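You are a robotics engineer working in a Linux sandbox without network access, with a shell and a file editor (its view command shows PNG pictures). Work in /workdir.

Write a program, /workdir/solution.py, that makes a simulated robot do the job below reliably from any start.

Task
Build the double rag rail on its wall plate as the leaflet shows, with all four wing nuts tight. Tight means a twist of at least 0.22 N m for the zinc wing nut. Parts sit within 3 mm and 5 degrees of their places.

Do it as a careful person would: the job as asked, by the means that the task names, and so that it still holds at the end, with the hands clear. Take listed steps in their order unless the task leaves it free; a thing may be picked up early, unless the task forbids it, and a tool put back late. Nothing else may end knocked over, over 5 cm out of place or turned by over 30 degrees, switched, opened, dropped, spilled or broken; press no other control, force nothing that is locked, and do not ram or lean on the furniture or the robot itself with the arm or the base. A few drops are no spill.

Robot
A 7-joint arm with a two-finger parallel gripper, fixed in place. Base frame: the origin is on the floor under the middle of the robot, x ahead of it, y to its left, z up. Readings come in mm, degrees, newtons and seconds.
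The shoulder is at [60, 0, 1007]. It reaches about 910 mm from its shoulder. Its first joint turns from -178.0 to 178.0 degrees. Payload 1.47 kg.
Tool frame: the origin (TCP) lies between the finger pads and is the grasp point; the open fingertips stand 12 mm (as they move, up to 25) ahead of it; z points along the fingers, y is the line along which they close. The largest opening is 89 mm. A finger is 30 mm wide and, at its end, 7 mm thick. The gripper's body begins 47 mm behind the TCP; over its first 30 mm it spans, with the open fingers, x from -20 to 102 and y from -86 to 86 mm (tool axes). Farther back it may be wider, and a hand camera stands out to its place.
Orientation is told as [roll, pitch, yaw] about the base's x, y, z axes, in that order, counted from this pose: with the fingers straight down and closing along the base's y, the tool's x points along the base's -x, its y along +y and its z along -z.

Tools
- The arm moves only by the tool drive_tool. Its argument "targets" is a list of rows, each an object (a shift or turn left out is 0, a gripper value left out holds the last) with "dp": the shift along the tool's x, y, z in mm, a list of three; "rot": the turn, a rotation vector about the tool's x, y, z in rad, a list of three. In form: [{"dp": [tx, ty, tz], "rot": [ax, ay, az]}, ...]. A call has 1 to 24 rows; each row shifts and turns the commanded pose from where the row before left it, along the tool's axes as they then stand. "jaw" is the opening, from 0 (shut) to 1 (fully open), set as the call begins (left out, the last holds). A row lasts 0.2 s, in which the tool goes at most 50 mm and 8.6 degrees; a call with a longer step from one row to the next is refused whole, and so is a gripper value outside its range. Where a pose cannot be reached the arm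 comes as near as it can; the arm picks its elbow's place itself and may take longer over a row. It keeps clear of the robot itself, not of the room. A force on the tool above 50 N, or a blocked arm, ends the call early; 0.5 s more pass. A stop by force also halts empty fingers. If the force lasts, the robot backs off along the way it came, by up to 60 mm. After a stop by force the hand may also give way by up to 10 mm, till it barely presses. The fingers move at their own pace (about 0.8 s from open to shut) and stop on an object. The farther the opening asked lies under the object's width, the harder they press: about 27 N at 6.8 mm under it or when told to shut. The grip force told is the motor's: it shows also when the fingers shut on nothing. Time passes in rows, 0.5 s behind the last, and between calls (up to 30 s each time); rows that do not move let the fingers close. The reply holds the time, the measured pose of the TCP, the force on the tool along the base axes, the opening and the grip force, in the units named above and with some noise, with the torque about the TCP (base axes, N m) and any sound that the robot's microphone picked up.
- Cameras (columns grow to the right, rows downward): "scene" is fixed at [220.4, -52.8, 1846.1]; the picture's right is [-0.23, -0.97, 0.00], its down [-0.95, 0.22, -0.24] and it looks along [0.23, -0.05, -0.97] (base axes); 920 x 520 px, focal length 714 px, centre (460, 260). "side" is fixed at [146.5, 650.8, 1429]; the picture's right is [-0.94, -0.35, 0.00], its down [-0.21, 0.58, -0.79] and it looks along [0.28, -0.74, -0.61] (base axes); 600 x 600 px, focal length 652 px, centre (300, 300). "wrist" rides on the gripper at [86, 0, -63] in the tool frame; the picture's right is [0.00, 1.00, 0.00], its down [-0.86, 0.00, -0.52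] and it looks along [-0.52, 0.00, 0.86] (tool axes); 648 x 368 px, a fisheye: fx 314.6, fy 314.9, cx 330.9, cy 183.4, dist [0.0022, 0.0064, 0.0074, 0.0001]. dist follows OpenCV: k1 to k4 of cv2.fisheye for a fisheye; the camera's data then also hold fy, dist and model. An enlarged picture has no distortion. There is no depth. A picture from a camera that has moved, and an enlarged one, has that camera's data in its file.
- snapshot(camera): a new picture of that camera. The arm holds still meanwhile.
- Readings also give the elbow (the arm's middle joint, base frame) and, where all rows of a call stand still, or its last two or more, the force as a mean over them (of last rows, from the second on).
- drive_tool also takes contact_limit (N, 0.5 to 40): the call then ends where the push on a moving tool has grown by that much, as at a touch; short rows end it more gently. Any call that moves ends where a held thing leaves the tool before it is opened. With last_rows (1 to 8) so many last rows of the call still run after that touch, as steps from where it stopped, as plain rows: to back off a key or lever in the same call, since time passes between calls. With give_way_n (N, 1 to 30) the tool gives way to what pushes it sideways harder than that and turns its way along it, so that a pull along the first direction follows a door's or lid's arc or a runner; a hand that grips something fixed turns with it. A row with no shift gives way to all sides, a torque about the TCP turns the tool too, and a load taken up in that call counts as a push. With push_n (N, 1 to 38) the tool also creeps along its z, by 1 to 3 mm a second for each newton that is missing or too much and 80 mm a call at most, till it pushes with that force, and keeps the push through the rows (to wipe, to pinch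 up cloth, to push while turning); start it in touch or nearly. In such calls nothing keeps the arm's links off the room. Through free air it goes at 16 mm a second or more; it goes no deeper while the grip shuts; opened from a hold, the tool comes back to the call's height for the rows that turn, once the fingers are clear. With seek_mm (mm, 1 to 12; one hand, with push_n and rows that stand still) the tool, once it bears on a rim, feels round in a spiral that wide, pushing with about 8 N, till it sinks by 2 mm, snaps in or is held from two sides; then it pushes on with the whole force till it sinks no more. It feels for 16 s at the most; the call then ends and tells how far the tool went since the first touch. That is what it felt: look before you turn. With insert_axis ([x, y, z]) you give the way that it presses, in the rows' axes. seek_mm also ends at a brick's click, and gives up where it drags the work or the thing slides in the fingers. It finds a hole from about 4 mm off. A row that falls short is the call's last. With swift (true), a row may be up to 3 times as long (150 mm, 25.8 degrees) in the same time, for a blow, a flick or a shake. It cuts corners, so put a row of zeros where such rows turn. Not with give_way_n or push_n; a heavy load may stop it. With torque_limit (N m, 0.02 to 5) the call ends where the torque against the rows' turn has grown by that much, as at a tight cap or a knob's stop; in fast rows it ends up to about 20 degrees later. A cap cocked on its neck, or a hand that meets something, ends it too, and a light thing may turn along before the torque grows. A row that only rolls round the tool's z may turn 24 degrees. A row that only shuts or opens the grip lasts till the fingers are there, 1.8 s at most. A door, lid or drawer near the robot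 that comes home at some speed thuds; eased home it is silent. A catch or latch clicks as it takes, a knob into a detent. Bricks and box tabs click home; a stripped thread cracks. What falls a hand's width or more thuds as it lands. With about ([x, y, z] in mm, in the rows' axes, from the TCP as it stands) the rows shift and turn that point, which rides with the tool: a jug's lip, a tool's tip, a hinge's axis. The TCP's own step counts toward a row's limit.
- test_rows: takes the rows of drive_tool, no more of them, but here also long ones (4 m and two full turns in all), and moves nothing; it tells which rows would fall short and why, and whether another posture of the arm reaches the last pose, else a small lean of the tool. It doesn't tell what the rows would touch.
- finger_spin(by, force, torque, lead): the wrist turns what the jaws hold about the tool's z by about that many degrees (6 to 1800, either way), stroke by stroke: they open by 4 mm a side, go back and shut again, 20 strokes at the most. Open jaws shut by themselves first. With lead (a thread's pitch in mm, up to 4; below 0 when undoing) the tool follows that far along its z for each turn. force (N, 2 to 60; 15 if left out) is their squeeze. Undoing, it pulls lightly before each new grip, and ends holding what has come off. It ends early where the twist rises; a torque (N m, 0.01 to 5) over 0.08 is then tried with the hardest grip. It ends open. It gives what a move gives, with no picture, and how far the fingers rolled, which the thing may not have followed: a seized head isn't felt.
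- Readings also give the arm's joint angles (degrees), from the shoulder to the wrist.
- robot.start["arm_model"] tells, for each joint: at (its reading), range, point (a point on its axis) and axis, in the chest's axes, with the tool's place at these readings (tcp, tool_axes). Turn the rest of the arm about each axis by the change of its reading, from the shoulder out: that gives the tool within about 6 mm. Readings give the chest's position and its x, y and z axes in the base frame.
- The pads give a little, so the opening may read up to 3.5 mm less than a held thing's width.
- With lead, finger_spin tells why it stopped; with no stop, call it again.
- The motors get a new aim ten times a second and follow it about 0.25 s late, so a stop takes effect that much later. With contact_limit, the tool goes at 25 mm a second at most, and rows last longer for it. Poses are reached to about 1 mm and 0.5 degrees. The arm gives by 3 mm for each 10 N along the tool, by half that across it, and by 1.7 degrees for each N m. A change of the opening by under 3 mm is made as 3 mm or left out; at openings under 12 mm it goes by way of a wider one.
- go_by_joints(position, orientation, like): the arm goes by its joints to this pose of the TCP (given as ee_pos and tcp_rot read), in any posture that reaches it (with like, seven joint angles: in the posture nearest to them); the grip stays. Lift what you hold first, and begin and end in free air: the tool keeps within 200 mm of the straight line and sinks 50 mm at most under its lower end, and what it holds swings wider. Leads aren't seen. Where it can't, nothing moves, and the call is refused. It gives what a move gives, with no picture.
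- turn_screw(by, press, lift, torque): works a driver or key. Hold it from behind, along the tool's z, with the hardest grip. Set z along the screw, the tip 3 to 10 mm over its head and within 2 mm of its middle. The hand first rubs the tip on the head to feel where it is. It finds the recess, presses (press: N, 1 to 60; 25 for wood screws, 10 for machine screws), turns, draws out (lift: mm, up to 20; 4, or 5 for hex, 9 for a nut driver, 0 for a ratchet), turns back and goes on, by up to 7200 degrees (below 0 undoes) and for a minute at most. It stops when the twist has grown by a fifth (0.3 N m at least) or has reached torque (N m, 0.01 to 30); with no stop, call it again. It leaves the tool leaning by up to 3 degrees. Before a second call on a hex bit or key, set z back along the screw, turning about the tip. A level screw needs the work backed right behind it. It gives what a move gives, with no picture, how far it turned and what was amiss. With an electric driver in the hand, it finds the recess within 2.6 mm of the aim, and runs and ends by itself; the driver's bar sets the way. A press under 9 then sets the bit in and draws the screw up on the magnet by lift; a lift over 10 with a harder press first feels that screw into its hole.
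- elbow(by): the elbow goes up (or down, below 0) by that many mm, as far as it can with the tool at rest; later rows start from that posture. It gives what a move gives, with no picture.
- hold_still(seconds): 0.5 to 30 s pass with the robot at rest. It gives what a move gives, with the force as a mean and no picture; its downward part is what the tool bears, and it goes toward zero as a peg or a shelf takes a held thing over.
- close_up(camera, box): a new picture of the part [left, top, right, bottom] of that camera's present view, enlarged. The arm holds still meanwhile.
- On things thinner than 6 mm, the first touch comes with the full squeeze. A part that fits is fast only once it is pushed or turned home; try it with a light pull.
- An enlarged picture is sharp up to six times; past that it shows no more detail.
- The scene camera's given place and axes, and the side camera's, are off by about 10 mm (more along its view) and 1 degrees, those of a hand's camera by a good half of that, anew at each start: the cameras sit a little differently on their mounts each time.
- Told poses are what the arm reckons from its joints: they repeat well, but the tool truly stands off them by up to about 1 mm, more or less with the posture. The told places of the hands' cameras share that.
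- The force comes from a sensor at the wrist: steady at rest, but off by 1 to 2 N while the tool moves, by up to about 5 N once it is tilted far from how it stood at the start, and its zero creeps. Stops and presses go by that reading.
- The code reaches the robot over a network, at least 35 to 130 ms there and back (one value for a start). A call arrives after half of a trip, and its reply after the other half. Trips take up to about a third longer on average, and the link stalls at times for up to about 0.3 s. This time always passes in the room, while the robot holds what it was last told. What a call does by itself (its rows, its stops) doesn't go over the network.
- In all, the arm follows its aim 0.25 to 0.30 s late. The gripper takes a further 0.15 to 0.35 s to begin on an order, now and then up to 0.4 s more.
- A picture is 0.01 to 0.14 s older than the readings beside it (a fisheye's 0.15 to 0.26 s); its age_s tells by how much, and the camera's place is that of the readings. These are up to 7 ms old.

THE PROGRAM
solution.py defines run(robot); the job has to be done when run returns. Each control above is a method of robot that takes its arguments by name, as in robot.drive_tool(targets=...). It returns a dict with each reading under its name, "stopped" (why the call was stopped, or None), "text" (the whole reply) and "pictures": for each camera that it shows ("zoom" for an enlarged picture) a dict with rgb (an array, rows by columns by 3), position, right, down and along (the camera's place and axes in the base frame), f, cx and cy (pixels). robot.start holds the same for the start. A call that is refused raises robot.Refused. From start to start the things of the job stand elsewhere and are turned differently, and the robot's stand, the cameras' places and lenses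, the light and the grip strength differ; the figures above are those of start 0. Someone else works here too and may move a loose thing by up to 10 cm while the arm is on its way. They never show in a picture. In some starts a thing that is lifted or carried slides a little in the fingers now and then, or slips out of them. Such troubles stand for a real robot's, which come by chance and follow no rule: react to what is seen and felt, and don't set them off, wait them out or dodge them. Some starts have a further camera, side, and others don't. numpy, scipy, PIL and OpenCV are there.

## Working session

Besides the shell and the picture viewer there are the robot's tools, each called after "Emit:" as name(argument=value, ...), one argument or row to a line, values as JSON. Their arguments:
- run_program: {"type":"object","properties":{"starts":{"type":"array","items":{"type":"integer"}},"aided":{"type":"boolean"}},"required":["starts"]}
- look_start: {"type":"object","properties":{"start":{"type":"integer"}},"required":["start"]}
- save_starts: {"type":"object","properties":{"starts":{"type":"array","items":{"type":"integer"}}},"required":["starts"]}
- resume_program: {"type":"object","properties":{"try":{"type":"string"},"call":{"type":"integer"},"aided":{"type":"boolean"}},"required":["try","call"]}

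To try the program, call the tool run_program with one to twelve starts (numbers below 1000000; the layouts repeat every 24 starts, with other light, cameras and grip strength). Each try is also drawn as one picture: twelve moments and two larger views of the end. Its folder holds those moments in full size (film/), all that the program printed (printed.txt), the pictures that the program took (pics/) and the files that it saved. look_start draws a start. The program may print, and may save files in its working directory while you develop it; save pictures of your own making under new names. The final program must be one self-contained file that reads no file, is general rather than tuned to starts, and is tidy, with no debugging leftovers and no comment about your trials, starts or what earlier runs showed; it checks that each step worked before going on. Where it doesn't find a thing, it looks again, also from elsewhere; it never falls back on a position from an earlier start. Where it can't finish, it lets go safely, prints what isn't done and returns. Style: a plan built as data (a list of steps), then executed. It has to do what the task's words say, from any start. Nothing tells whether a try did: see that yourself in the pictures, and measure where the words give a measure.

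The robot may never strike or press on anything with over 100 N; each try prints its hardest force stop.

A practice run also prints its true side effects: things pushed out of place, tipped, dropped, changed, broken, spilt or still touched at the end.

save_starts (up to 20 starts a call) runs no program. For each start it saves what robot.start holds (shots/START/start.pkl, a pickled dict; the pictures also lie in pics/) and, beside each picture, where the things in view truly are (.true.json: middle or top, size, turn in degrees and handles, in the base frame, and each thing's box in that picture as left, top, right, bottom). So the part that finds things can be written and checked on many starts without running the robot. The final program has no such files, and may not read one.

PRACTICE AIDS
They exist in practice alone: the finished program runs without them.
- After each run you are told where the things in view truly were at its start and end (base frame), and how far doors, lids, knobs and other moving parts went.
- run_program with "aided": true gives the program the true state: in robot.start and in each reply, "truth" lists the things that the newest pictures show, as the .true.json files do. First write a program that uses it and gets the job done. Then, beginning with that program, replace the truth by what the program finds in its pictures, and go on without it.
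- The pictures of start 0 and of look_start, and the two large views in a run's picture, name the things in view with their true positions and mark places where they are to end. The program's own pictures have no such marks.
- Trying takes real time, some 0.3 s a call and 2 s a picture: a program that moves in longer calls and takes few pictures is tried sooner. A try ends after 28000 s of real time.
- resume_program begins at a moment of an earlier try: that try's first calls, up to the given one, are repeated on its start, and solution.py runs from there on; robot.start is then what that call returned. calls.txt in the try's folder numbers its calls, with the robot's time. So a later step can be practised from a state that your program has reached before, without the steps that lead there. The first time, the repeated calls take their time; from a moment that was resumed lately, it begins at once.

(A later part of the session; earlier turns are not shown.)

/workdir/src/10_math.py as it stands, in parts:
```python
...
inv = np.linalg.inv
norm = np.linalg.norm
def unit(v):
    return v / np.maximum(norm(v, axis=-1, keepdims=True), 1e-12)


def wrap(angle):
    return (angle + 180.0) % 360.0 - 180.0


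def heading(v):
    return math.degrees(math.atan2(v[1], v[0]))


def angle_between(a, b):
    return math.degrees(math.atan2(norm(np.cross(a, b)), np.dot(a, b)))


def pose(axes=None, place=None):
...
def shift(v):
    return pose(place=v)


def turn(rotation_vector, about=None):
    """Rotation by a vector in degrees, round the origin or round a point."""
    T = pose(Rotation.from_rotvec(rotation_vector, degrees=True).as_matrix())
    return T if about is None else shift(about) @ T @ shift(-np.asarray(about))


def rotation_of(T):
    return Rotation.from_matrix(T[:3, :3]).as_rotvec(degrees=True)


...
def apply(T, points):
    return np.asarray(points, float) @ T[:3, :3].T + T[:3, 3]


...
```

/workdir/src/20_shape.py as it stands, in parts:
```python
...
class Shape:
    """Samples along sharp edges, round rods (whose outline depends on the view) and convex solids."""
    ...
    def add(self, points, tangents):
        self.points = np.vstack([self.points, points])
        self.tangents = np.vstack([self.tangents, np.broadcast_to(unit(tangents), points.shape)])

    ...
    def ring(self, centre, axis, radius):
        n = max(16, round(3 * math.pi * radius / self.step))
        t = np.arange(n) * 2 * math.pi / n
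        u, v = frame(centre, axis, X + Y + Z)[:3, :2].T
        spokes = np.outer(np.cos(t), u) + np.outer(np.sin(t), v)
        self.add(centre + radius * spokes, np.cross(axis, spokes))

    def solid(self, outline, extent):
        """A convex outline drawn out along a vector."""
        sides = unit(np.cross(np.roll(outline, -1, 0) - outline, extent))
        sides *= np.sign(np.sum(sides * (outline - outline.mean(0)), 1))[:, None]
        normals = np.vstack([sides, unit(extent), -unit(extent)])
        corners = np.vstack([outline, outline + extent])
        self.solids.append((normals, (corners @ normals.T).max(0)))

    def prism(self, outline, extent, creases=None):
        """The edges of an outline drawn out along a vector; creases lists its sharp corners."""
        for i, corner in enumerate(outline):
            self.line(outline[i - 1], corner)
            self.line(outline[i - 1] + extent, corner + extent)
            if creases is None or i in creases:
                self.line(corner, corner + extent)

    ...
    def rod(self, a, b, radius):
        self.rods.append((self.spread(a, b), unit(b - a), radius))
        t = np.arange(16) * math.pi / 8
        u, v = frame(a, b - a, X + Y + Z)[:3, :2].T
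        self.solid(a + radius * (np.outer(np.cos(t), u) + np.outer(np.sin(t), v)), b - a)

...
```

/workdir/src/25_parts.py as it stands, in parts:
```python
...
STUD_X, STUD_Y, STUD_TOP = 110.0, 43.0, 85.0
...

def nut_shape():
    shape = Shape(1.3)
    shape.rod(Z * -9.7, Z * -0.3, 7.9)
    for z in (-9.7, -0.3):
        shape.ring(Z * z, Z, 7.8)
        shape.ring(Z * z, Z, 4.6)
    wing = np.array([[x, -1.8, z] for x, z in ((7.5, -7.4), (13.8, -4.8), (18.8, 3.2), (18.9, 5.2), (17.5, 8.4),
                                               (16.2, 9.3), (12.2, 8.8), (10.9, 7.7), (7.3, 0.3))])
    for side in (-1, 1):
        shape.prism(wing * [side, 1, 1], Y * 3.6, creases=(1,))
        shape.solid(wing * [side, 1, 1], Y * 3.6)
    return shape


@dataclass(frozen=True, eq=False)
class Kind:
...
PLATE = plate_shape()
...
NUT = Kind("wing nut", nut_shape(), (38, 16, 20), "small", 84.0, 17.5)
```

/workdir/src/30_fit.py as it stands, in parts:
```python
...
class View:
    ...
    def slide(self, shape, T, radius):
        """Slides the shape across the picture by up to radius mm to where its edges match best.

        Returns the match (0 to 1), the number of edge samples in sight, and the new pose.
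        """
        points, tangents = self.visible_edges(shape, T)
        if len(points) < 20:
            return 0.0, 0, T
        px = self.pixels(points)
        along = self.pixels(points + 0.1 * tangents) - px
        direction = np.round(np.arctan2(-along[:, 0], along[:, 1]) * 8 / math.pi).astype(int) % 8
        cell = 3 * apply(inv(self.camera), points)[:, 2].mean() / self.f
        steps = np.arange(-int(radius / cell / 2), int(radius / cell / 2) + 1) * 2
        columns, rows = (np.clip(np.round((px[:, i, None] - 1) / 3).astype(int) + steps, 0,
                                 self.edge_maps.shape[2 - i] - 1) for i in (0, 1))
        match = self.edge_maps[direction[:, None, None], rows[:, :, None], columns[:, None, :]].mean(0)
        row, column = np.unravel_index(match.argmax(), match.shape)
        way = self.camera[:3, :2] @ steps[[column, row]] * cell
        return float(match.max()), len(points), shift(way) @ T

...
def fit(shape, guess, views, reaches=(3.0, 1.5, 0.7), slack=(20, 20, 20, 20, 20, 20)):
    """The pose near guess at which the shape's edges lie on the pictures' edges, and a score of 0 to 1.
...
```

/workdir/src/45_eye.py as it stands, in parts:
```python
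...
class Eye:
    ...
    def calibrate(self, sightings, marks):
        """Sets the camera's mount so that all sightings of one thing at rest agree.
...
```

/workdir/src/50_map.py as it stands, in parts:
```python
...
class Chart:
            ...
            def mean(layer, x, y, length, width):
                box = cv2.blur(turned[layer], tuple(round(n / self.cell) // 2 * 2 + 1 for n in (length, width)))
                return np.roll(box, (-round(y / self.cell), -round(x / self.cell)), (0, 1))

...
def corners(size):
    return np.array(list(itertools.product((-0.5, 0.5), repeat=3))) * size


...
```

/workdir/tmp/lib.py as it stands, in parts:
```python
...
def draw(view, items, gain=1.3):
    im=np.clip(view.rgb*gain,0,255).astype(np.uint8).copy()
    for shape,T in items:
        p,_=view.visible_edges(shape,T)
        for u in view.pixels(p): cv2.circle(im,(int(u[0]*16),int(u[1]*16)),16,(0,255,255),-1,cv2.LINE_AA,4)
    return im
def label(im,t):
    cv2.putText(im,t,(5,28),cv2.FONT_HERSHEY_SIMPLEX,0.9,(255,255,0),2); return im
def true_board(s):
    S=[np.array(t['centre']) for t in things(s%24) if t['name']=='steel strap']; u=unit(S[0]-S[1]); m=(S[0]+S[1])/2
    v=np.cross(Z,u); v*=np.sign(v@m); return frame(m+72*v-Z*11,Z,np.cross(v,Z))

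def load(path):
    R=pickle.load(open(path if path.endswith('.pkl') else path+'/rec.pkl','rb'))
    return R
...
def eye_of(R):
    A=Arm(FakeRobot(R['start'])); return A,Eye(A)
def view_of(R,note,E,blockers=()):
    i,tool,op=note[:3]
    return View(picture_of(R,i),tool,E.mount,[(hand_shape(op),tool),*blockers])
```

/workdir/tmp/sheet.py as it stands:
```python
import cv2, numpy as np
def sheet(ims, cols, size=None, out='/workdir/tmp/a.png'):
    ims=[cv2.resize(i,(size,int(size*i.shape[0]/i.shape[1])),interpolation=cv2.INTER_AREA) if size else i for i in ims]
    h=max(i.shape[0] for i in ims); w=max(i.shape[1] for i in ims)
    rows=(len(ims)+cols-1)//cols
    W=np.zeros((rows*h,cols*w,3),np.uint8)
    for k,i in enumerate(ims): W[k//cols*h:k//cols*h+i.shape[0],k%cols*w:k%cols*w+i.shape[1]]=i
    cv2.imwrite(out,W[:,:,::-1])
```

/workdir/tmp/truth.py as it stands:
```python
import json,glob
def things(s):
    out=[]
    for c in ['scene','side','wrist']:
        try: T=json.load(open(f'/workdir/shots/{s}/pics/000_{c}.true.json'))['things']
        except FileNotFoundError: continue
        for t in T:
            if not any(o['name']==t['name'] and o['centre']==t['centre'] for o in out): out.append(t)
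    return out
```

View /workdir/tmp/a.png

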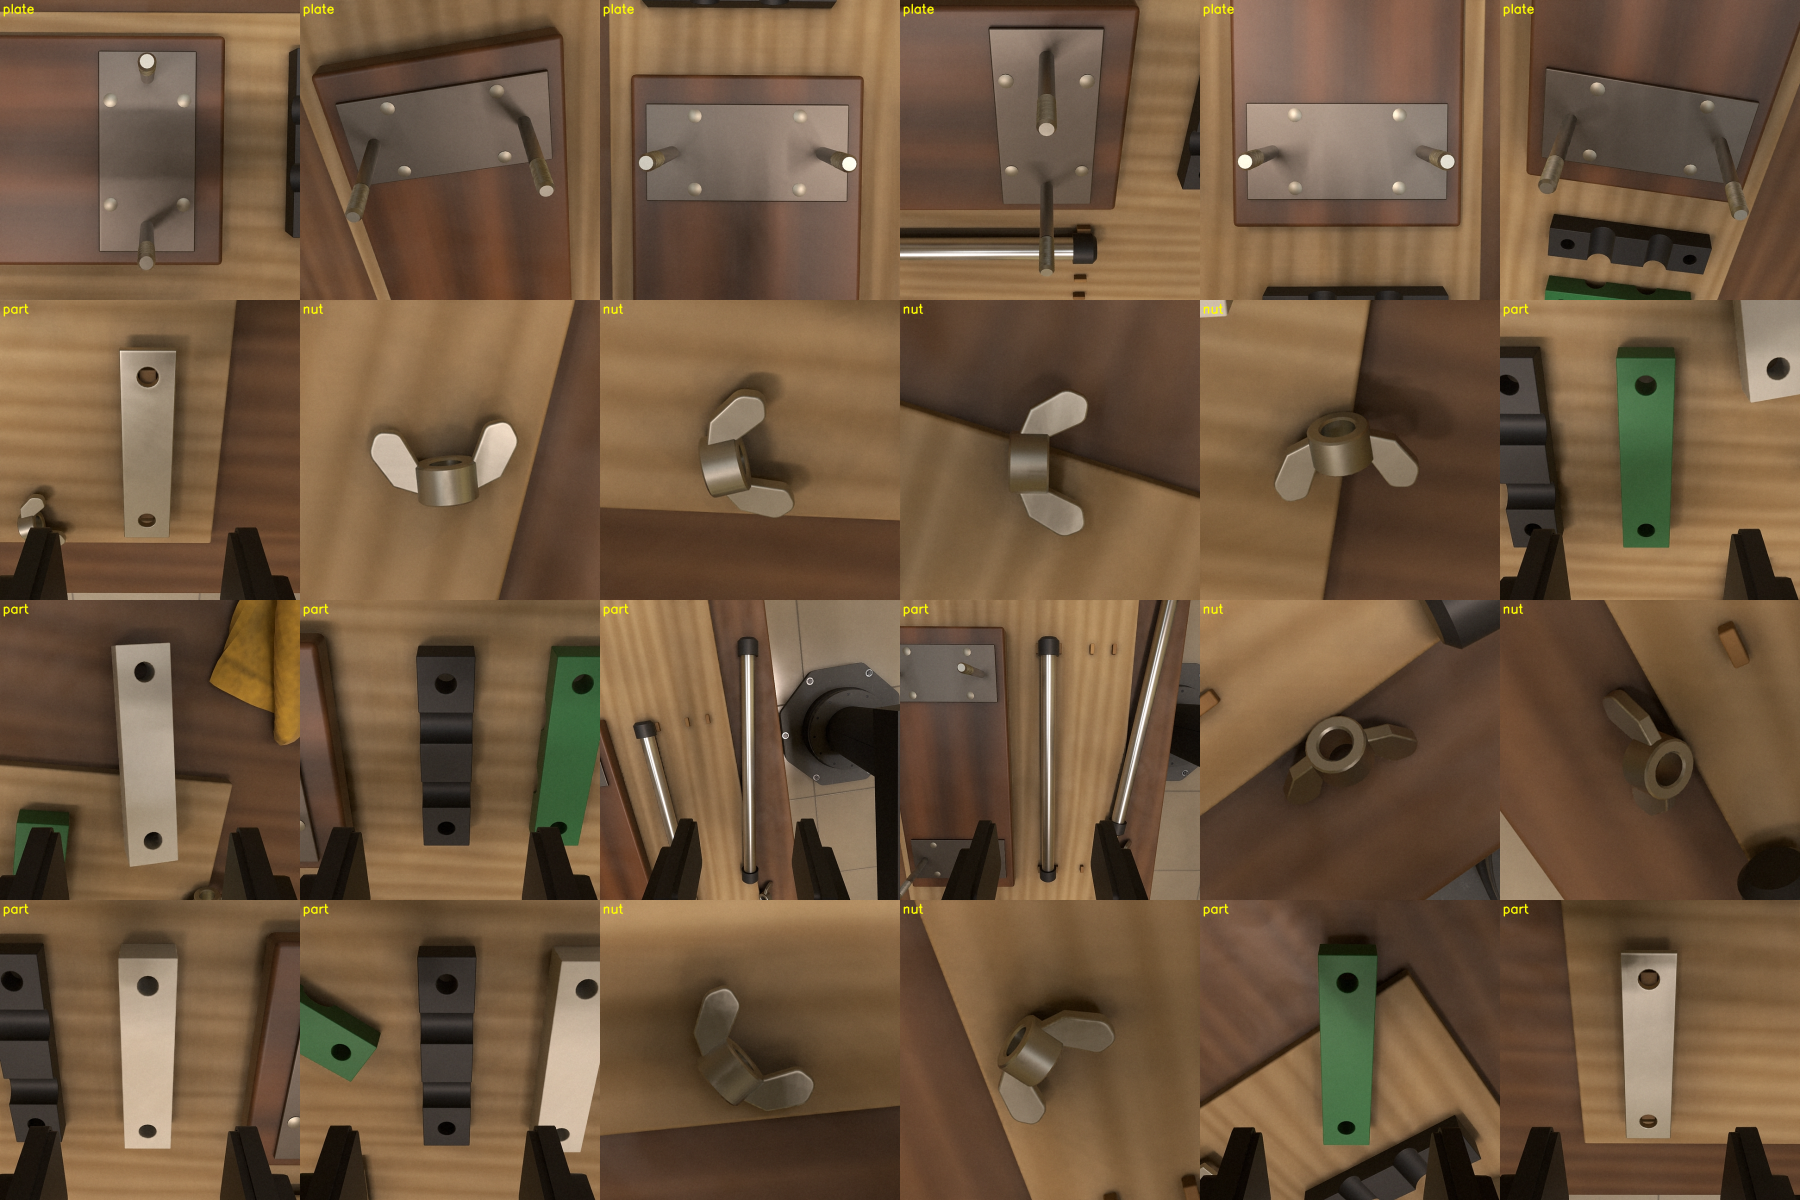

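```bash
cd /workdir/tmp; cat > t_cal.py <<'EOF'
from lib import *
def calib(R,verbose=False):
    A,E=eye_of(R)
    S=[];ims=[]
    for n in R['notes']:
        if n[3]!='plate': continue
        v=view_of(R,n,E); G=shift([4,-3,0])@n[4]@turn(Z*1.5)
        t=time.time()
        m,k,G=v.slide(PLATE,G,15)
        T,s=fit(PLATE,G,[v],(4,3,2,1.2,0.7,0.5))
        if verbose: print(round(m,2),k,round(s,2),T[:3,3],rotation_of(T),round(time.time()-t,2))
        S.append((v.tool,inv(v.camera)@T)); ims.append(draw(v,[(PLATE,T)]))
    marks=apply(shift([STUD_X,0,50]),corners((55,100,60)))
    P,miss=E.calibrate(S,marks)
    if verbose:
        d=inv(E.told_mount)@E.mount
        print('plate',P[:3,3],rotation_of(P),'miss',miss,'mount',d[:3,3],rotation_of(d), 'truth',n[4][:3,3]); sheet(ims,3,500)
    return A,E,P
if __name__=='__main__':
  for p in sys.argv[1:]: calib(load(p),True)
EOF
python3 t_cal.py ../runs/007_start3 ../runs/007_start10
```

```text
0.49 210 0.78 [559.29 -17.64 742.53] [  0.44   0.2  -90.2 ] 0.03
0.56 285 0.75 [566.41 -13.27 744.64] [  0.11  -0.27 -90.39] 0.03
0.51 211 0.75 [564.8  -15.86 741.78] [ -0.01  -0.46 -90.15] 0.03
0.52 285 0.69 [557.55 -17.72 746.85] [ -0.33   0.83 -90.4 ] 0.03
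0.55 216 0.77 [561.13 -23.1  742.77] [ -0.11   0.65 -90.2 ] 0.03
0.63 283 0.73 [562.21 -26.19 744.95] [ -0.35   0.34 -90.33] 0.03Traceback (most recent call last):
  File "/workdir/tmp/t_cal.py", line 20, in <module>
    for p in sys.argv[1:]: calib(load(p),True)
                           ~~~~~^^^^^^^^^^^^^^
  File "/workdir/tmp/t_cal.py", line 17, in calib
    print('plate',P[:3,3],rotation_of(P),'miss',miss,'mount',d[:3,3],rotation_of(d), 'truth',n[4][:3,3]); sheet(ims,3,500)
                                                                                             ~~~~^^^^^^
KeyError: (slice(None, 3, None), 3)
```

View /workdir/tmp/a.png

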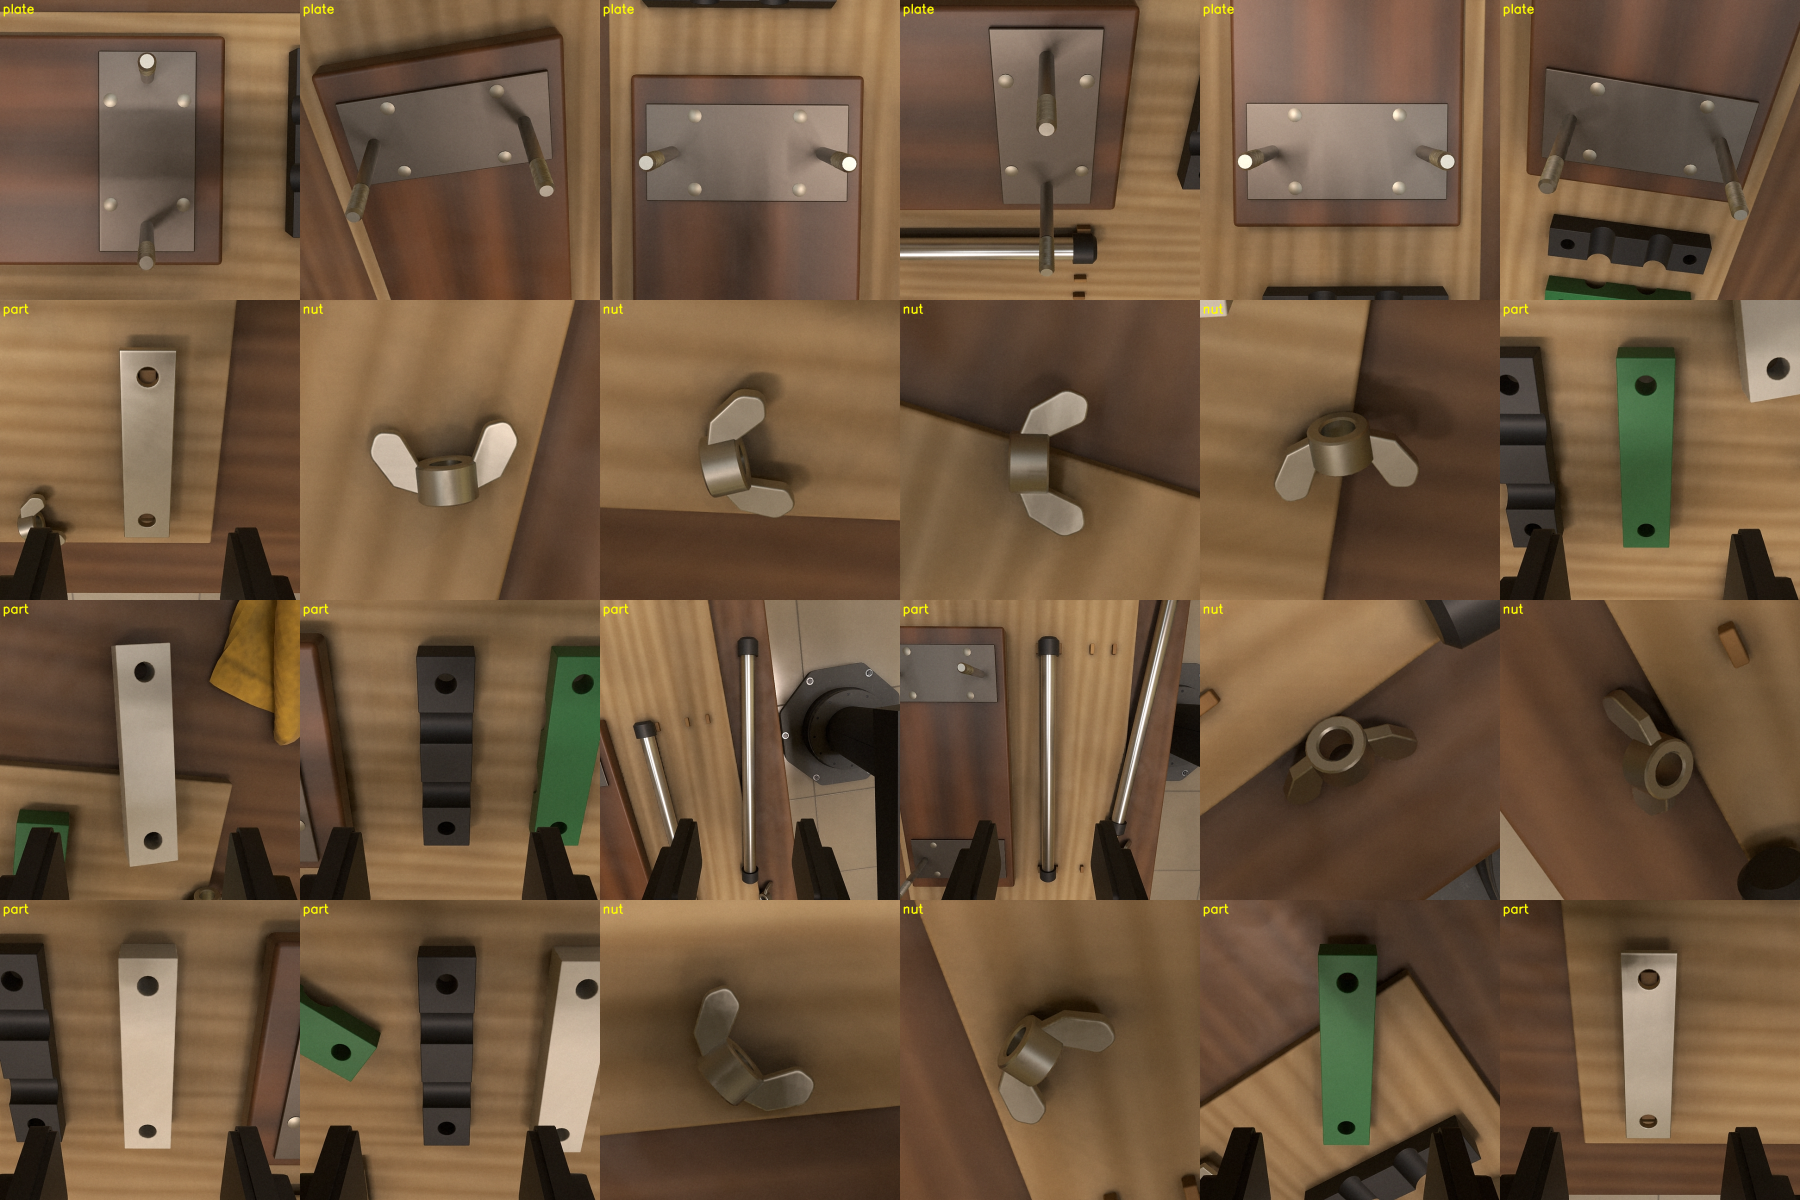

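```bash
cd /workdir/tmp; sed -i "s/        v=view_of(R,n,E); G=/        PL=n[4]; v=view_of(R,n,E); G=/; s/'truth',n\[4\]\[:3,3\]/'truth',PL[:3,3]/" t_cal.py; python3 t_cal.py ../runs/007_start3 ../runs/007_start10
```

```text
0.49 210 0.78 [559.29 -17.64 742.53] [  0.44   0.2  -90.2 ] 0.03
0.56 285 0.75 [566.41 -13.27 744.64] [  0.11  -0.27 -90.39] 0.03
0.51 211 0.75 [564.8  -15.86 741.78] [ -0.01  -0.46 -90.15] 0.03
0.52 285 0.69 [557.55 -17.72 746.85] [ -0.33   0.83 -90.4 ] 0.03
0.55 216 0.77 [561.13 -23.1  742.77] [ -0.11   0.65 -90.2 ] 0.03
0.63 283 0.73 [562.21 -26.19 744.95] [ -0.35   0.34 -90.33] 0.03
plate [563.1  -19.5  748.23] [ -0.08   0.09 -90.21] miss [0.54 0.37 0.22 1.6  0.23 0.38] mount [ 0.17 -4.16 -6.14] [-0.12  0.38  0.05] truth [563. -20. 749.]
0.34 218 0.35 [466.28 399.53 764.99] [ -3.55   3.31 -42.72] 0.03
0.43 284 0.34 [471.76 390.21 765.34] [  2.89   2.42 -41.83] 0.03
0.32 205 0.34 [471.38 395.11 758.16] [ -0.58  -1.3  -42.23] 0.03
0.42 290 0.75 [476.9 408.1 764.6] [ -0.22  -0.5  -42.51] 0.03
0.32 208 0.33 [458.21 399.25 755.24] [ -3.94   3.92 -42.88] 0.03
0.39 284 0.28 [456.52 397.91 749.56] [ -1.02   4.51 -42.66] 0.03
plate [467.15 396.89 745.55] [ -2.44   0.49 -43.12] miss [ 1.71  4.09  1.38 10.23 10.08 16.07] mount [-5.71  5.86 14.56] [0.8  1.91 1.11] truth [465. 396. 749.]
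```

View /workdir/tmp/a.png

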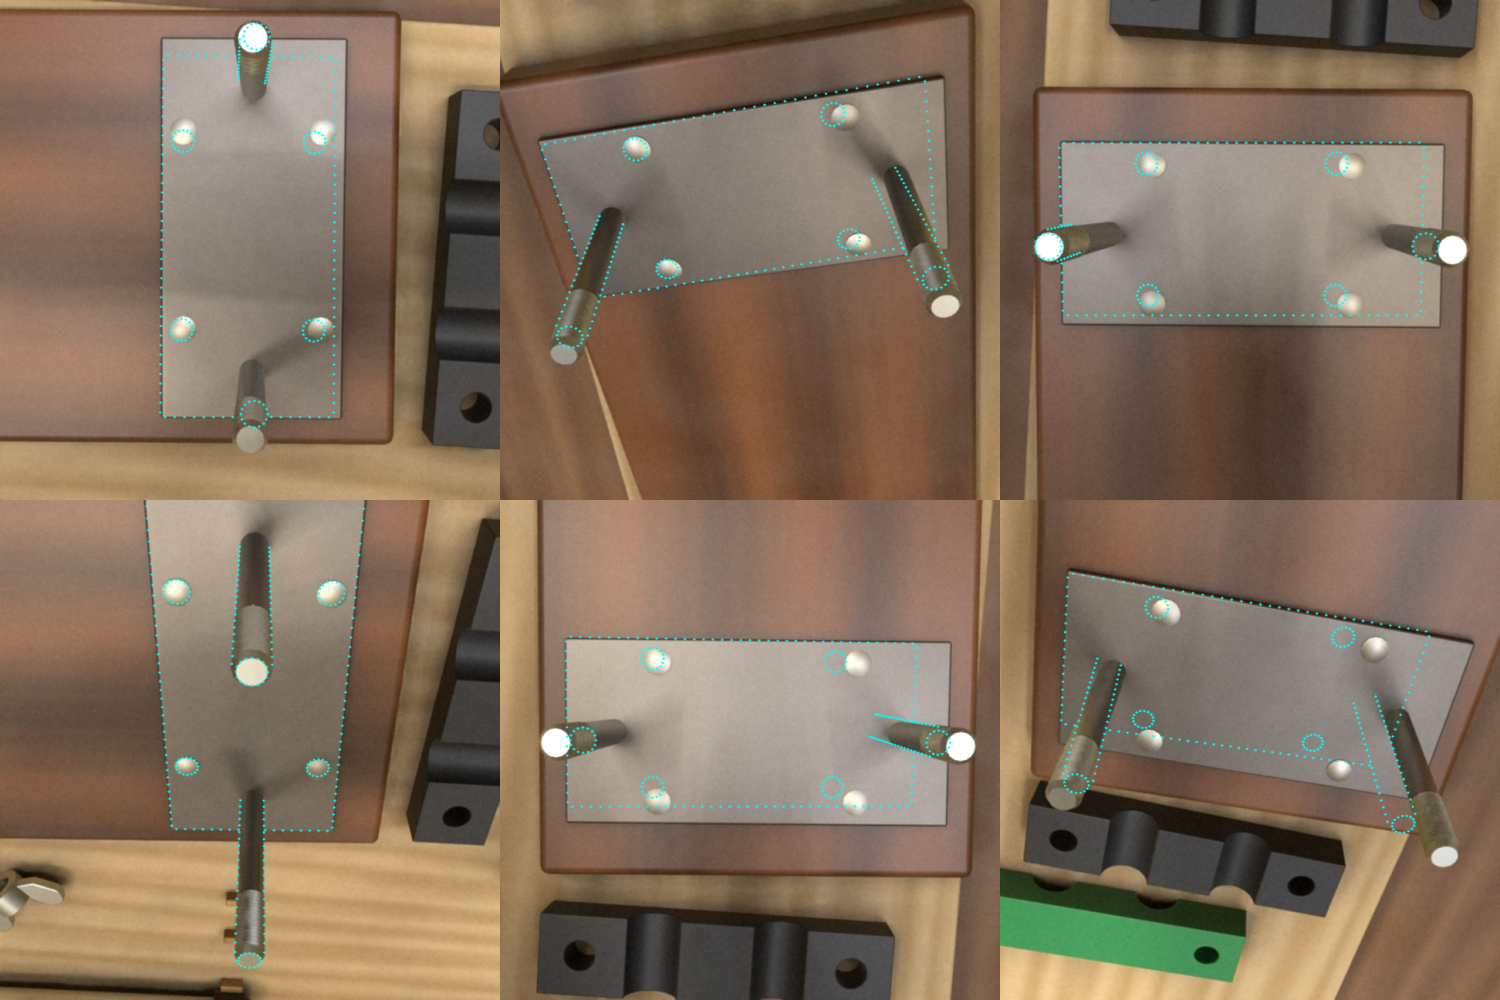

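```bash
cd /workdir; cat >> src/30_fit.py <<'EOF'
def search(shape, guesses, views, radius, keep=4, reaches=(3.0, 2.0, 1.2, 0.7), **options):
    """Slides each guess across the first view and fits the likeliest ones; returns the best pose and its score."""
    slid = sorted((views[0].slide(shape, T, radius) for T in guesses), key=lambda found: -found[0])
    return max((fit(shape, T, views, reaches, **options) for _, _, T in slid[:keep]), key=lambda found: found[1])


def along_sight(T, view, offsets):
    """The pose moved away from the camera by each of the offsets."""
    return [shift(view.camera[:3, 2] * offset) @ T for offset in offsets]


EOF
cd tmp; python3 - <<'EOF'
import re
s=open('t_cal.py').read()
s=s.replace("""        m,k,G=v.slide(PLATE,G,15)
        T,s=fit(PLATE,G,[v],(4,3,2,1.2,0.7,0.5))
        if verbose: print(round(m,2),k,round(s,2)""","""        T,s=search(PLATE,along_sight(G,v,range(-48,49,6)),[v],30,reaches=(3,2,1.2,0.7,0.5))
        if verbose: print(round(s,2)""")
open('t_cal.py','w').write(s)
EOF
python3 t_cal.py ../runs/007_start3 ../runs/007_start10
```

```text
0.78 [559.29 -17.64 742.52] [  0.44   0.2  -90.2 ] 0.12
0.75 [566.41 -13.27 744.63] [  0.11  -0.27 -90.39] 0.13
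0.76 [564.81 -15.86 741.75] [ -0.01  -0.46 -90.15] 0.11
0.78 [556.46 -17.7  746.07] [  0.21   0.29 -90.4 ] 0.13
0.77 [561.13 -23.1  742.77] [ -0.11   0.65 -90.2 ] 0.11
0.73 [562.21 -26.2  744.95] [ -0.35   0.34 -90.33] 0.13
plate [562.96 -19.48 748.92] [ -0.06   0.09 -90.2 ] miss [0.46 0.12 0.19 0.14 0.17 0.3 ] mount [ 0.17 -4.13 -6.91] [-0.15  0.38  0.04] truth [563. -20. 749.]
0.75 [469.89 400.54 770.95] [  0.19  -0.3  -42.73] 0.12
0.73 [473.57 386.16 767.19] [ -0.35   0.23 -42.51] 0.13
0.78 [468.58 394.55 771.  ] [ -0.15  -0.13 -42.71] 0.12
0.75 [476.91 408.11 764.61] [ -0.22  -0.5  -42.51] 0.13
0.78 [463.85 401.39 771.49] [  0.25  -0.   -42.69] 0.12
0.74 [454.95 405.96 767.3 ] [  0.53  -0.19 -42.48] 0.13
plate [465.41 397.12 749.52] [  0.06  -0.06 -42.04] miss [0.19 0.14 0.1  0.24 0.1  0.27] mount [-0.3   2.56 21.99] [-0.05 -0.14 -0.66] truth [465. 396. 749.]
```

```bash
cd /workdir; python3 - <<'EOF'
s=open('src/30_fit.py').read()
i=s.index('def search(')
s=s[:i]+'''def sighted(shape, T, views, radius):
    """Slides the shape across each view; returns the mean match and the pose where the lines of sight meet."""
    matrix, vector, total = 1e-3 * np.eye(3), 1e-3 * T[:3, 3], 0.0
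    for view in views:
        match, slid = view.slide(shape, T, radius)
        sight = unit(slid[:3, 3] - view.camera[:3, 3])
        across = np.eye(3) - np.outer(sight, sight)
        matrix, vector, total = matrix + match * across, vector + match * across @ slid[:3, 3], total + match
    return total / len(views), pose(T[:3, :3], np.linalg.solve(matrix, vector))


def search(shape, guesses, views, radius, keep=4, reaches=(3.0, 2.0, 1.2, 0.7), **options):
    """The best fit, as (pose, score), from the likeliest of the guesses, which may be radius mm off."""
    slid = sorted((sighted(shape, T, views, radius) for T in guesses), key=lambda found: -found[0])
    return max((fit(shape, T, views, reaches, **options) for _, T in slid[:keep]), key=lambda found: found[1])


def along_sight(T, view, offsets):
    """The pose moved away from the camera by each of the offsets."""
    return [shift(view.camera[:3, 2] * offset) @ T for offset in offsets]


'''
s=s.replace("Returns the match (0 to 1), the number of edge samples in sight, and the new pose.","Returns the match (0 to 1) and the new pose.")
s=s.replace("return 0.0, 0, T","return 0.0, T").replace("float(match.max()), len(points), shift(way) @ T","float(match.max()), shift(way) @ T")
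open('src/30_fit.py','w').write(s)
EOF
cd tmp; cat > t_nut.py <<'EOF'
from t_cal import *
def attitudes(step):
    out=[]
    for tilt in np.arange(0,181,step):
        n=max(1,round(360*math.sin(math.radians(tilt))/step))
        for a in np.arange(n)*360/n:
            for spin in np.arange(0,180,step): out.append(turn(Z*a)@turn(X*tilt)@turn(Z*spin))
    return out
ATT=attitudes(20); print(len(ATT))
ims=[]
for p in sys.argv[1:]:
    R=load(p); A,E,P=calib(R)
    N=[n for n in R['notes'] if n[3]=='nut']
    for a,b in zip(N[::2],N[1::2]):
        V=[view_of(R,a,E),view_of(R,b,E)]; t=a[4]; c=np.array(t['centre'])+[3,-3,3]
        t0=time.time()
        T,s=search(NUT.shape,[shift(c)@o for o in ATT],V,12,keep=25,reaches=(2.5,2,1.5,1,0.6,0.4))
        print(round(s,2),T[:3,3],t['centre'],'tilt',round(angle_between(T[:3,2],Z)),t['tilt'],'yaw',round(heading(T[:3,0])),t['yaw'],'xz',T[2,0].round(2),round(time.time()-t0,1))
        ims+=[label(draw(v,[(NUT.shape,T)],1.6)[130:520,130:520].copy(),'%.2f'%s) for v in V]
sheet(ims,4,390)
EOF
python3 t_nut.py ../runs/007_start3 ../runs/007_start10
```

```text
954
0.5 [ 380.9  -291.73  756.04] [381.0, -292.0, 757.0] tilt 88 90 yaw -162 18.0 xz -0.01 4.1
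0.49 [ 568.05 -392.84  755.79] [569.0, -393.0, 757.0] tilt 92 90 yaw -73 -74.0 xz 0.01 4.3
0.48 [347.76  96.57 748.33] [348.0, 97.0, 749.0] tilt 140 140 yaw -101 -102.0 xz 0.01 4.4
0.42 [378.07 176.9  756.5 ] [378.0, 177.0, 757.0] tilt 87 90 yaw -143 36.0 xz -0.01 4.4
0.45 [501.25  52.02 750.16] [500.0, 51.0, 750.0] tilt 81 78 yaw 131 132.0 xz 0.02 4.6
0.5 [404.07 304.58 756.42] [404.0, 304.0, 757.0] tilt 91 90 yaw 173 -7.0 xz 0.01 4.4
0.48 [357.24 343.78 756.9 ] [357.0, 343.0, 757.0] tilt 90 90 yaw 163 -17.0 xz 0.02 4.5
0.43 [ 48.97 566.82 748.27] [50.0, 566.0, 748.0] tilt 90 90 yaw -147 -147.0 xz -0.01 4.6
```

View /workdir/tmp/a.png

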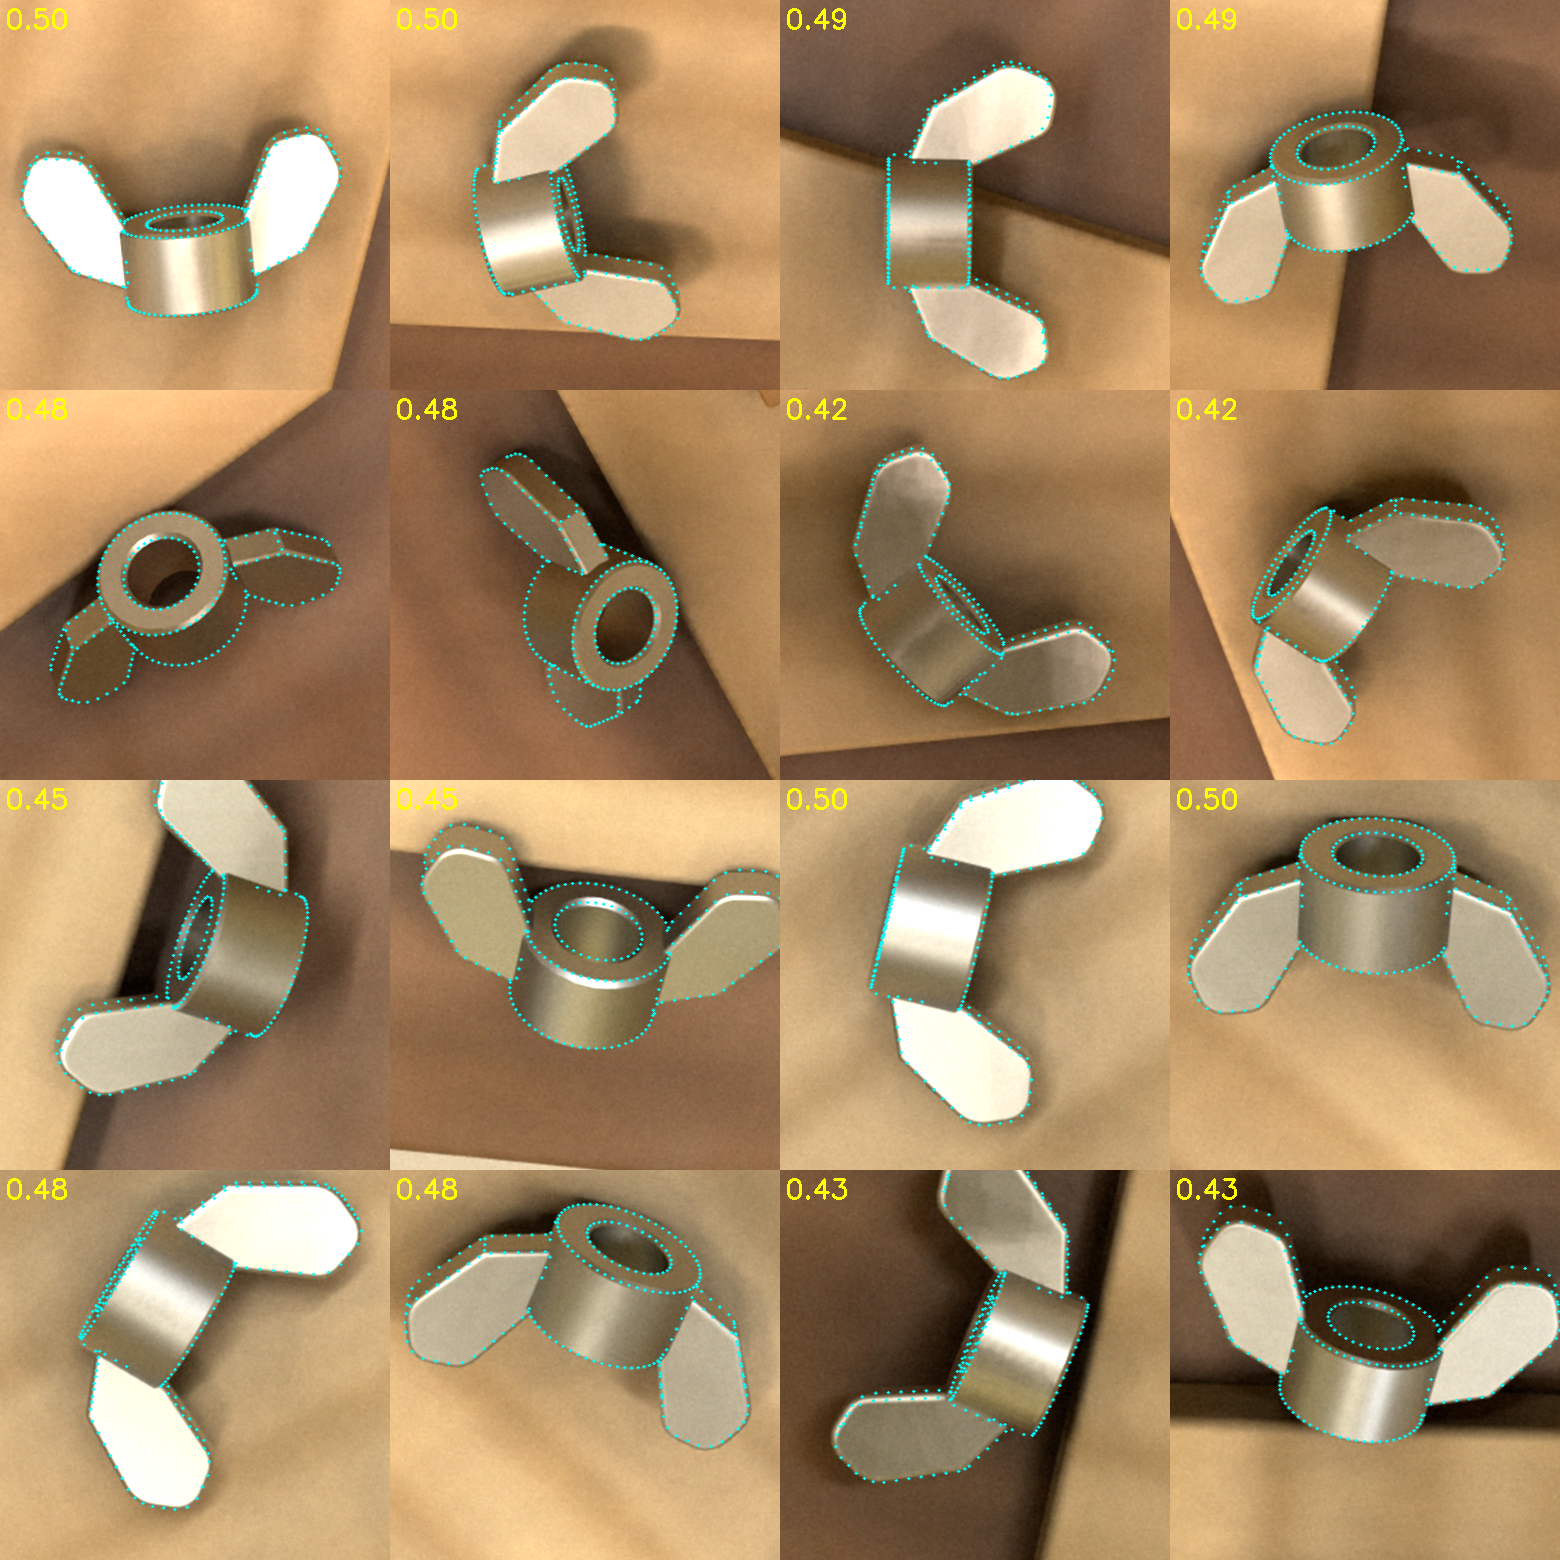

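```bash
cd /workdir/tmp; cat > t_nutm.py <<'EOF'
from t_cal import *
def attitudes(step):
    out=[]
    for tilt in np.arange(0,181,step):
        n=max(1,round(360*math.sin(math.radians(tilt))/step))
        for a in np.arange(n)*360/n:
            for spin in np.arange(0,180,step): out.append(turn(Z*a)@turn(X*tilt)@turn(Z*spin))
    return out
ATT=attitudes(20)
D=[]
for p in sys.argv[1:]:
    R=load(p); A,E,P=calib(R)
    N=[n for n in R['notes'] if n[3]=='nut']
    for a,b in zip(N[::2],N[1::2]):
        V=[view_of(R,a,E),view_of(R,b,E)]; t=a[4]; c=np.array(t['centre'])+[3,-3,3]
        T,s=search(NUT.shape,[shift(c)@o for o in ATT],V,12,keep=25,reaches=(2.5,2,1.5,1,0.6,0.4))
        for v in V: D.append([v,fit(NUT.shape,T,[v],(0.6,0.4,0.3))[0]])
def mk(p):
    shape = Shape(1.3)
    rr,ro,ri,z0,z1,th=p[:6]
    shape.rod(Z * z0, Z * z1, rr)
    for z in (z0,z1):
        shape.ring(Z * z, Z, ro); shape.ring(Z * z, Z, ri)
    wing = np.array([[x, -th/2, z] for x, z in p[6:].reshape(-1,2)])
    for side in (-1, 1):
        shape.prism(wing * [side, 1, 1], Y * th, creases=(1,))
        shape.solid(wing * [side, 1, 1], Y * th)
    return shape
p=np.array([7.9,7.8,4.6,-9.7,-0.3,3.6,7.5,-7.4,13.8,-4.8,18.8,3.2,18.9,5.2,17.5,8.4,16.2,9.3,12.2,8.8,10.9,7.7,7.3,0.3])
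def sc(p,upd=False):
    sh=mk(p); r=[fit(sh,T,[v],(0.4,)) for v,T in D]
    if upd:
        for d,x in zip(D,r): d[1]=x[0]
    return np.mean([x[1] for x in r])
best=sc(p,True); print(best)
for step in (0.3,0.2,0.15,0.1,0.1):
    for i in range(len(p)):
        for d in (step,-step):
            q=p.copy(); q[i]+=d; s=sc(q)
            if s>best+1e-4: p,best=q,s; break
    best=sc(p,True); print(round(best,3),p,flush=True)
EOF
python3 t_nutm.py ../runs/007_start3 ../runs/007_start10
```

```text
0.5152072164075617
0.575 [ 8.2  8.1  4.3 -9.4 -0.3  3.9  7.2 -7.4 13.8 -4.8 18.8  3.5 18.6  5.5 17.2  8.4 15.9  9.3 11.9  8.8 10.6  7.4  7.3  0.6]
0.581 [ 8.   8.1  4.3 -9.4 -0.5  3.9  7.4 -7.4 13.8 -4.8 18.6  3.3 18.4  5.7 17.2  8.2 15.9  9.3 11.7  8.8 10.6  7.4  7.3  0.6]
0.597 [ 8.    7.95  4.3  -9.55 -0.5   3.9   7.4  -7.4  13.8  -4.8  18.6   3.3  18.4   5.55 17.2   8.2  15.9   9.3  11.7   8.65 10.6   7.4   7.3   0.6 ]
0.6 [ 8.    7.95  4.2  -9.55 -0.5   4.    7.4  -7.4  13.8  -4.8  18.6   3.3  18.4   5.55 17.2   8.2  15.9   9.3  11.7   8.65 10.6   7.4   7.3   0.6 ]
0.598 [ 8.    7.95  4.2  -9.55 -0.5   4.    7.4  -7.4  13.8  -4.8  18.6   3.3  18.4   5.55 17.2   8.2  15.9   9.3  11.7   8.65 10.6   7.4   7.3   0.6 ]
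```

```bash
cd /workdir; python3 - <<'EOF'
s=open('src/25_parts.py').read()
a=s.index("def nut_shape"); b=s.index("@dataclass(frozen=True, eq=False)")
s=s[:a]+'''def nut_shape():
    shape = Shape(1.3)
    shape.rod(Z * -9.55, Z * -0.45, 8.0)
    for z, radius in itertools.product((-9.55, -0.45), (4.2, 7.95)):
        shape.ring(Z * z, Z, radius)
    wing = np.array([[x, -2.0, z] for x, z in ((7.4, -7.4), (13.8, -4.8), (18.6, 3.3), (18.4, 5.6), (17.2, 8.2),
                                               (15.9, 9.3), (11.7, 8.7), (10.6, 7.4), (7.3, 0.6))])
    for side in (-1, 1):
        shape.prism(wing * [side, 1, 1], Y * 4, creases=(1,))
        shape.solid(wing * [side, 1, 1], Y * 4)
    return shape


'''+s[b:]
open('src/25_parts.py','w').write(s)
EOF
cd tmp; cat > far.py <<'EOF'
from lib import *
K=('spacer block','lower saddle','upper clamp','steel strap','rail bar','zinc wing nut','wall plate')
for s in range(24):
    st=pickle.load(open(f'/workdir/shots/{s}/start.pkl','rb')); sh=np.add(st['chest position'],st['arm_model']['point'][0])
    B=true_board(s); out=[]
    for t in things(s):
        if t['name'] not in K: continue
        c=np.array(t['centre']); d=norm((c-sh)[:2]); rad=heading(c-sh)
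        long=t['yaw']+(90 if t['size'][0]==26 else 0)
        if d>690 or d<260 or (t['tilt']>12 and t['name']!='zinc wing nut') or (t['name']=='zinc wing nut' and abs(t['tilt']-90)>14): out.append(f"{t['name'].split()[-1]} d{d:.0f} rel{wrap(2*(long-rad))/2:.0f} t{t['tilt']}")
    print(s,'sh',sh.round(),'B',round(norm((B[:3,3]-sh)[:2])),round(heading(B[:3,3]-sh)),round(heading(B[:3,1])),sum(t['name'] in K for t in things(s)),out)
print(st['arm_model'])
EOF
python3 far.py
```

```text
0 sh [  60.    0. 1007.] B 408 -17 0 15 ['bar d317 rel-38 t22', 'nut d719 rel-13 t99']
1 sh [  60.   -0. 1007.] B 391 -3 0 15 ['bar d240 rel-89 t2']
2 sh [  60.    0. 1007.] B 347 -12 0 15 ['block d323 rel-41 t26', 'bar d240 rel-73 t0', 'nut d526 rel17 t118']
3 sh [  60.    0. 1007.] B 443 -2 0 15 ['block d692 rel39 t7', 'nut d304 rel59 t140']
4 sh [  60.    0. 1007.] B 508 48 45 15 ['saddle d608 rel-43 t28', 'clamp d759 rel-81 t9', 'clamp d709 rel30 t23']
5 sh [  60.    0. 1007.] B 472 28 45 15 ['saddle d617 rel82 t23', 'block d735 rel41 t0']
6 sh [  60.   -0. 1007.] B 523 31 45 15 ['block d791 rel63 t12', 'clamp d726 rel-52 t0']
7 sh [  60.   -0. 1007.] B 419 -24 -2 15 ['saddle d246 rel90 t17', 'clamp d487 rel-36 t20', 'block d720 rel24 t0', 'nut d552 rel88 t0']
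8 sh [  60.    0. 1007.] B 396 -10 0 15 []
9 sh [  60.   -0. 1007.] B 458 48 45 15 []
10 sh [  60.    0. 1007.] B 500 47 45 15 ['saddle d720 rel31 t0', 'bar d326 rel84 t134', 'block d695 rel64 t90']
11 sh [  60.   -0. 1007.] B 523 30 45 15 ['clamp d703 rel-51 t29', 'bar d461 rel-78 t54', 'nut d791 rel-74 t90']
12 sh [  60.    0. 1007.] B 480 23 45 15 ['block d764 rel-42 t0']
13 sh [  60.    0. 1007.] B 396 -10 0 15 ['bar d235 rel-85 t2', 'block d665 rel28 t19']
14 sh [  60.    0. 1007.] B 457 42 43 15 []
15 sh [  60.   -0. 1007.] B 491 24 45 15 ['block d793 rel69 t10', 'nut d398 rel-32 t135']
16 sh [  60.    0. 1007.] B 445 46 44 15 ['clamp d694 rel-65 t13']
17 sh [  60.   -0. 1007.] B 415 -21 -1 15 ['block d732 rel-55 t9', 'nut d235 rel-76 t90']
18 sh [  60.    0. 1007.] B 382 -24 -1 15 ['block d692 rel80 t13', 'bar d265 rel-66 t54', 'nut d224 rel57 t90', 'nut d463 rel-53 t0']
19 sh [  60.    0. 1007.] B 475 29 45 15 ['block d788 rel-57 t7']
20 sh [  60.    0. 1007.] B 395 -11 -2 15 []
21 sh [  60.   -0. 1007.] B 440 45 45 15 ['block d355 rel40 t18']
22 sh [  60.    0. 1007.] B 425 -24 0 15 ['nut d257 rel-84 t90', 'nut d266 rel50 t121', 'nut d695 rel-5 t94', 'nut d738 rel-56 t90']
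23 sh [  60.    0. 1007.] B 466 37 45 15 ['bar d318 rel-64 t108']
{'at': [51.82, 1.64, 1.9, 100.66, -0.07, 77.69, -126.24], 'range': [[-175.0, 175.0], [-116.0, 118.0], [-175.0, 175.0], [-3.0, 181.0], [-175.0, 175.0], [-95.0, 178.0], [-175.0, 175.0]], 'point': [[60.0, 0.0, 0.0], [60.0, 0.0, 0.0], [65.2, 6.6, 292.9], [96.2, 48.9, 291.4], [304.0, 332.0, 294.2], [304.0, 332.0, 294.2], [349.0, 393.3, 197.2]], 'axis': [[0.0, 0.0, 1.0], [-0.7861, 0.6182, 0.0], [0.0177, 0.0225, 0.9996], [-0.8061, 0.5917, 0.001], [0.578, 0.7878, -0.2129], [-0.8063, 0.5915, -0.0002], [0.0003, 0.0001, -1.0]], 'slides': [False, False, False, False, False, False, False], 'tcp': [349.0, 393.3, 47.4], 'tool_axes': [[-1.0, 0.0003, -0.0003], [0.0003, 1.0, 0.0001], [0.0003, 0.0001, -1.0]]}
```

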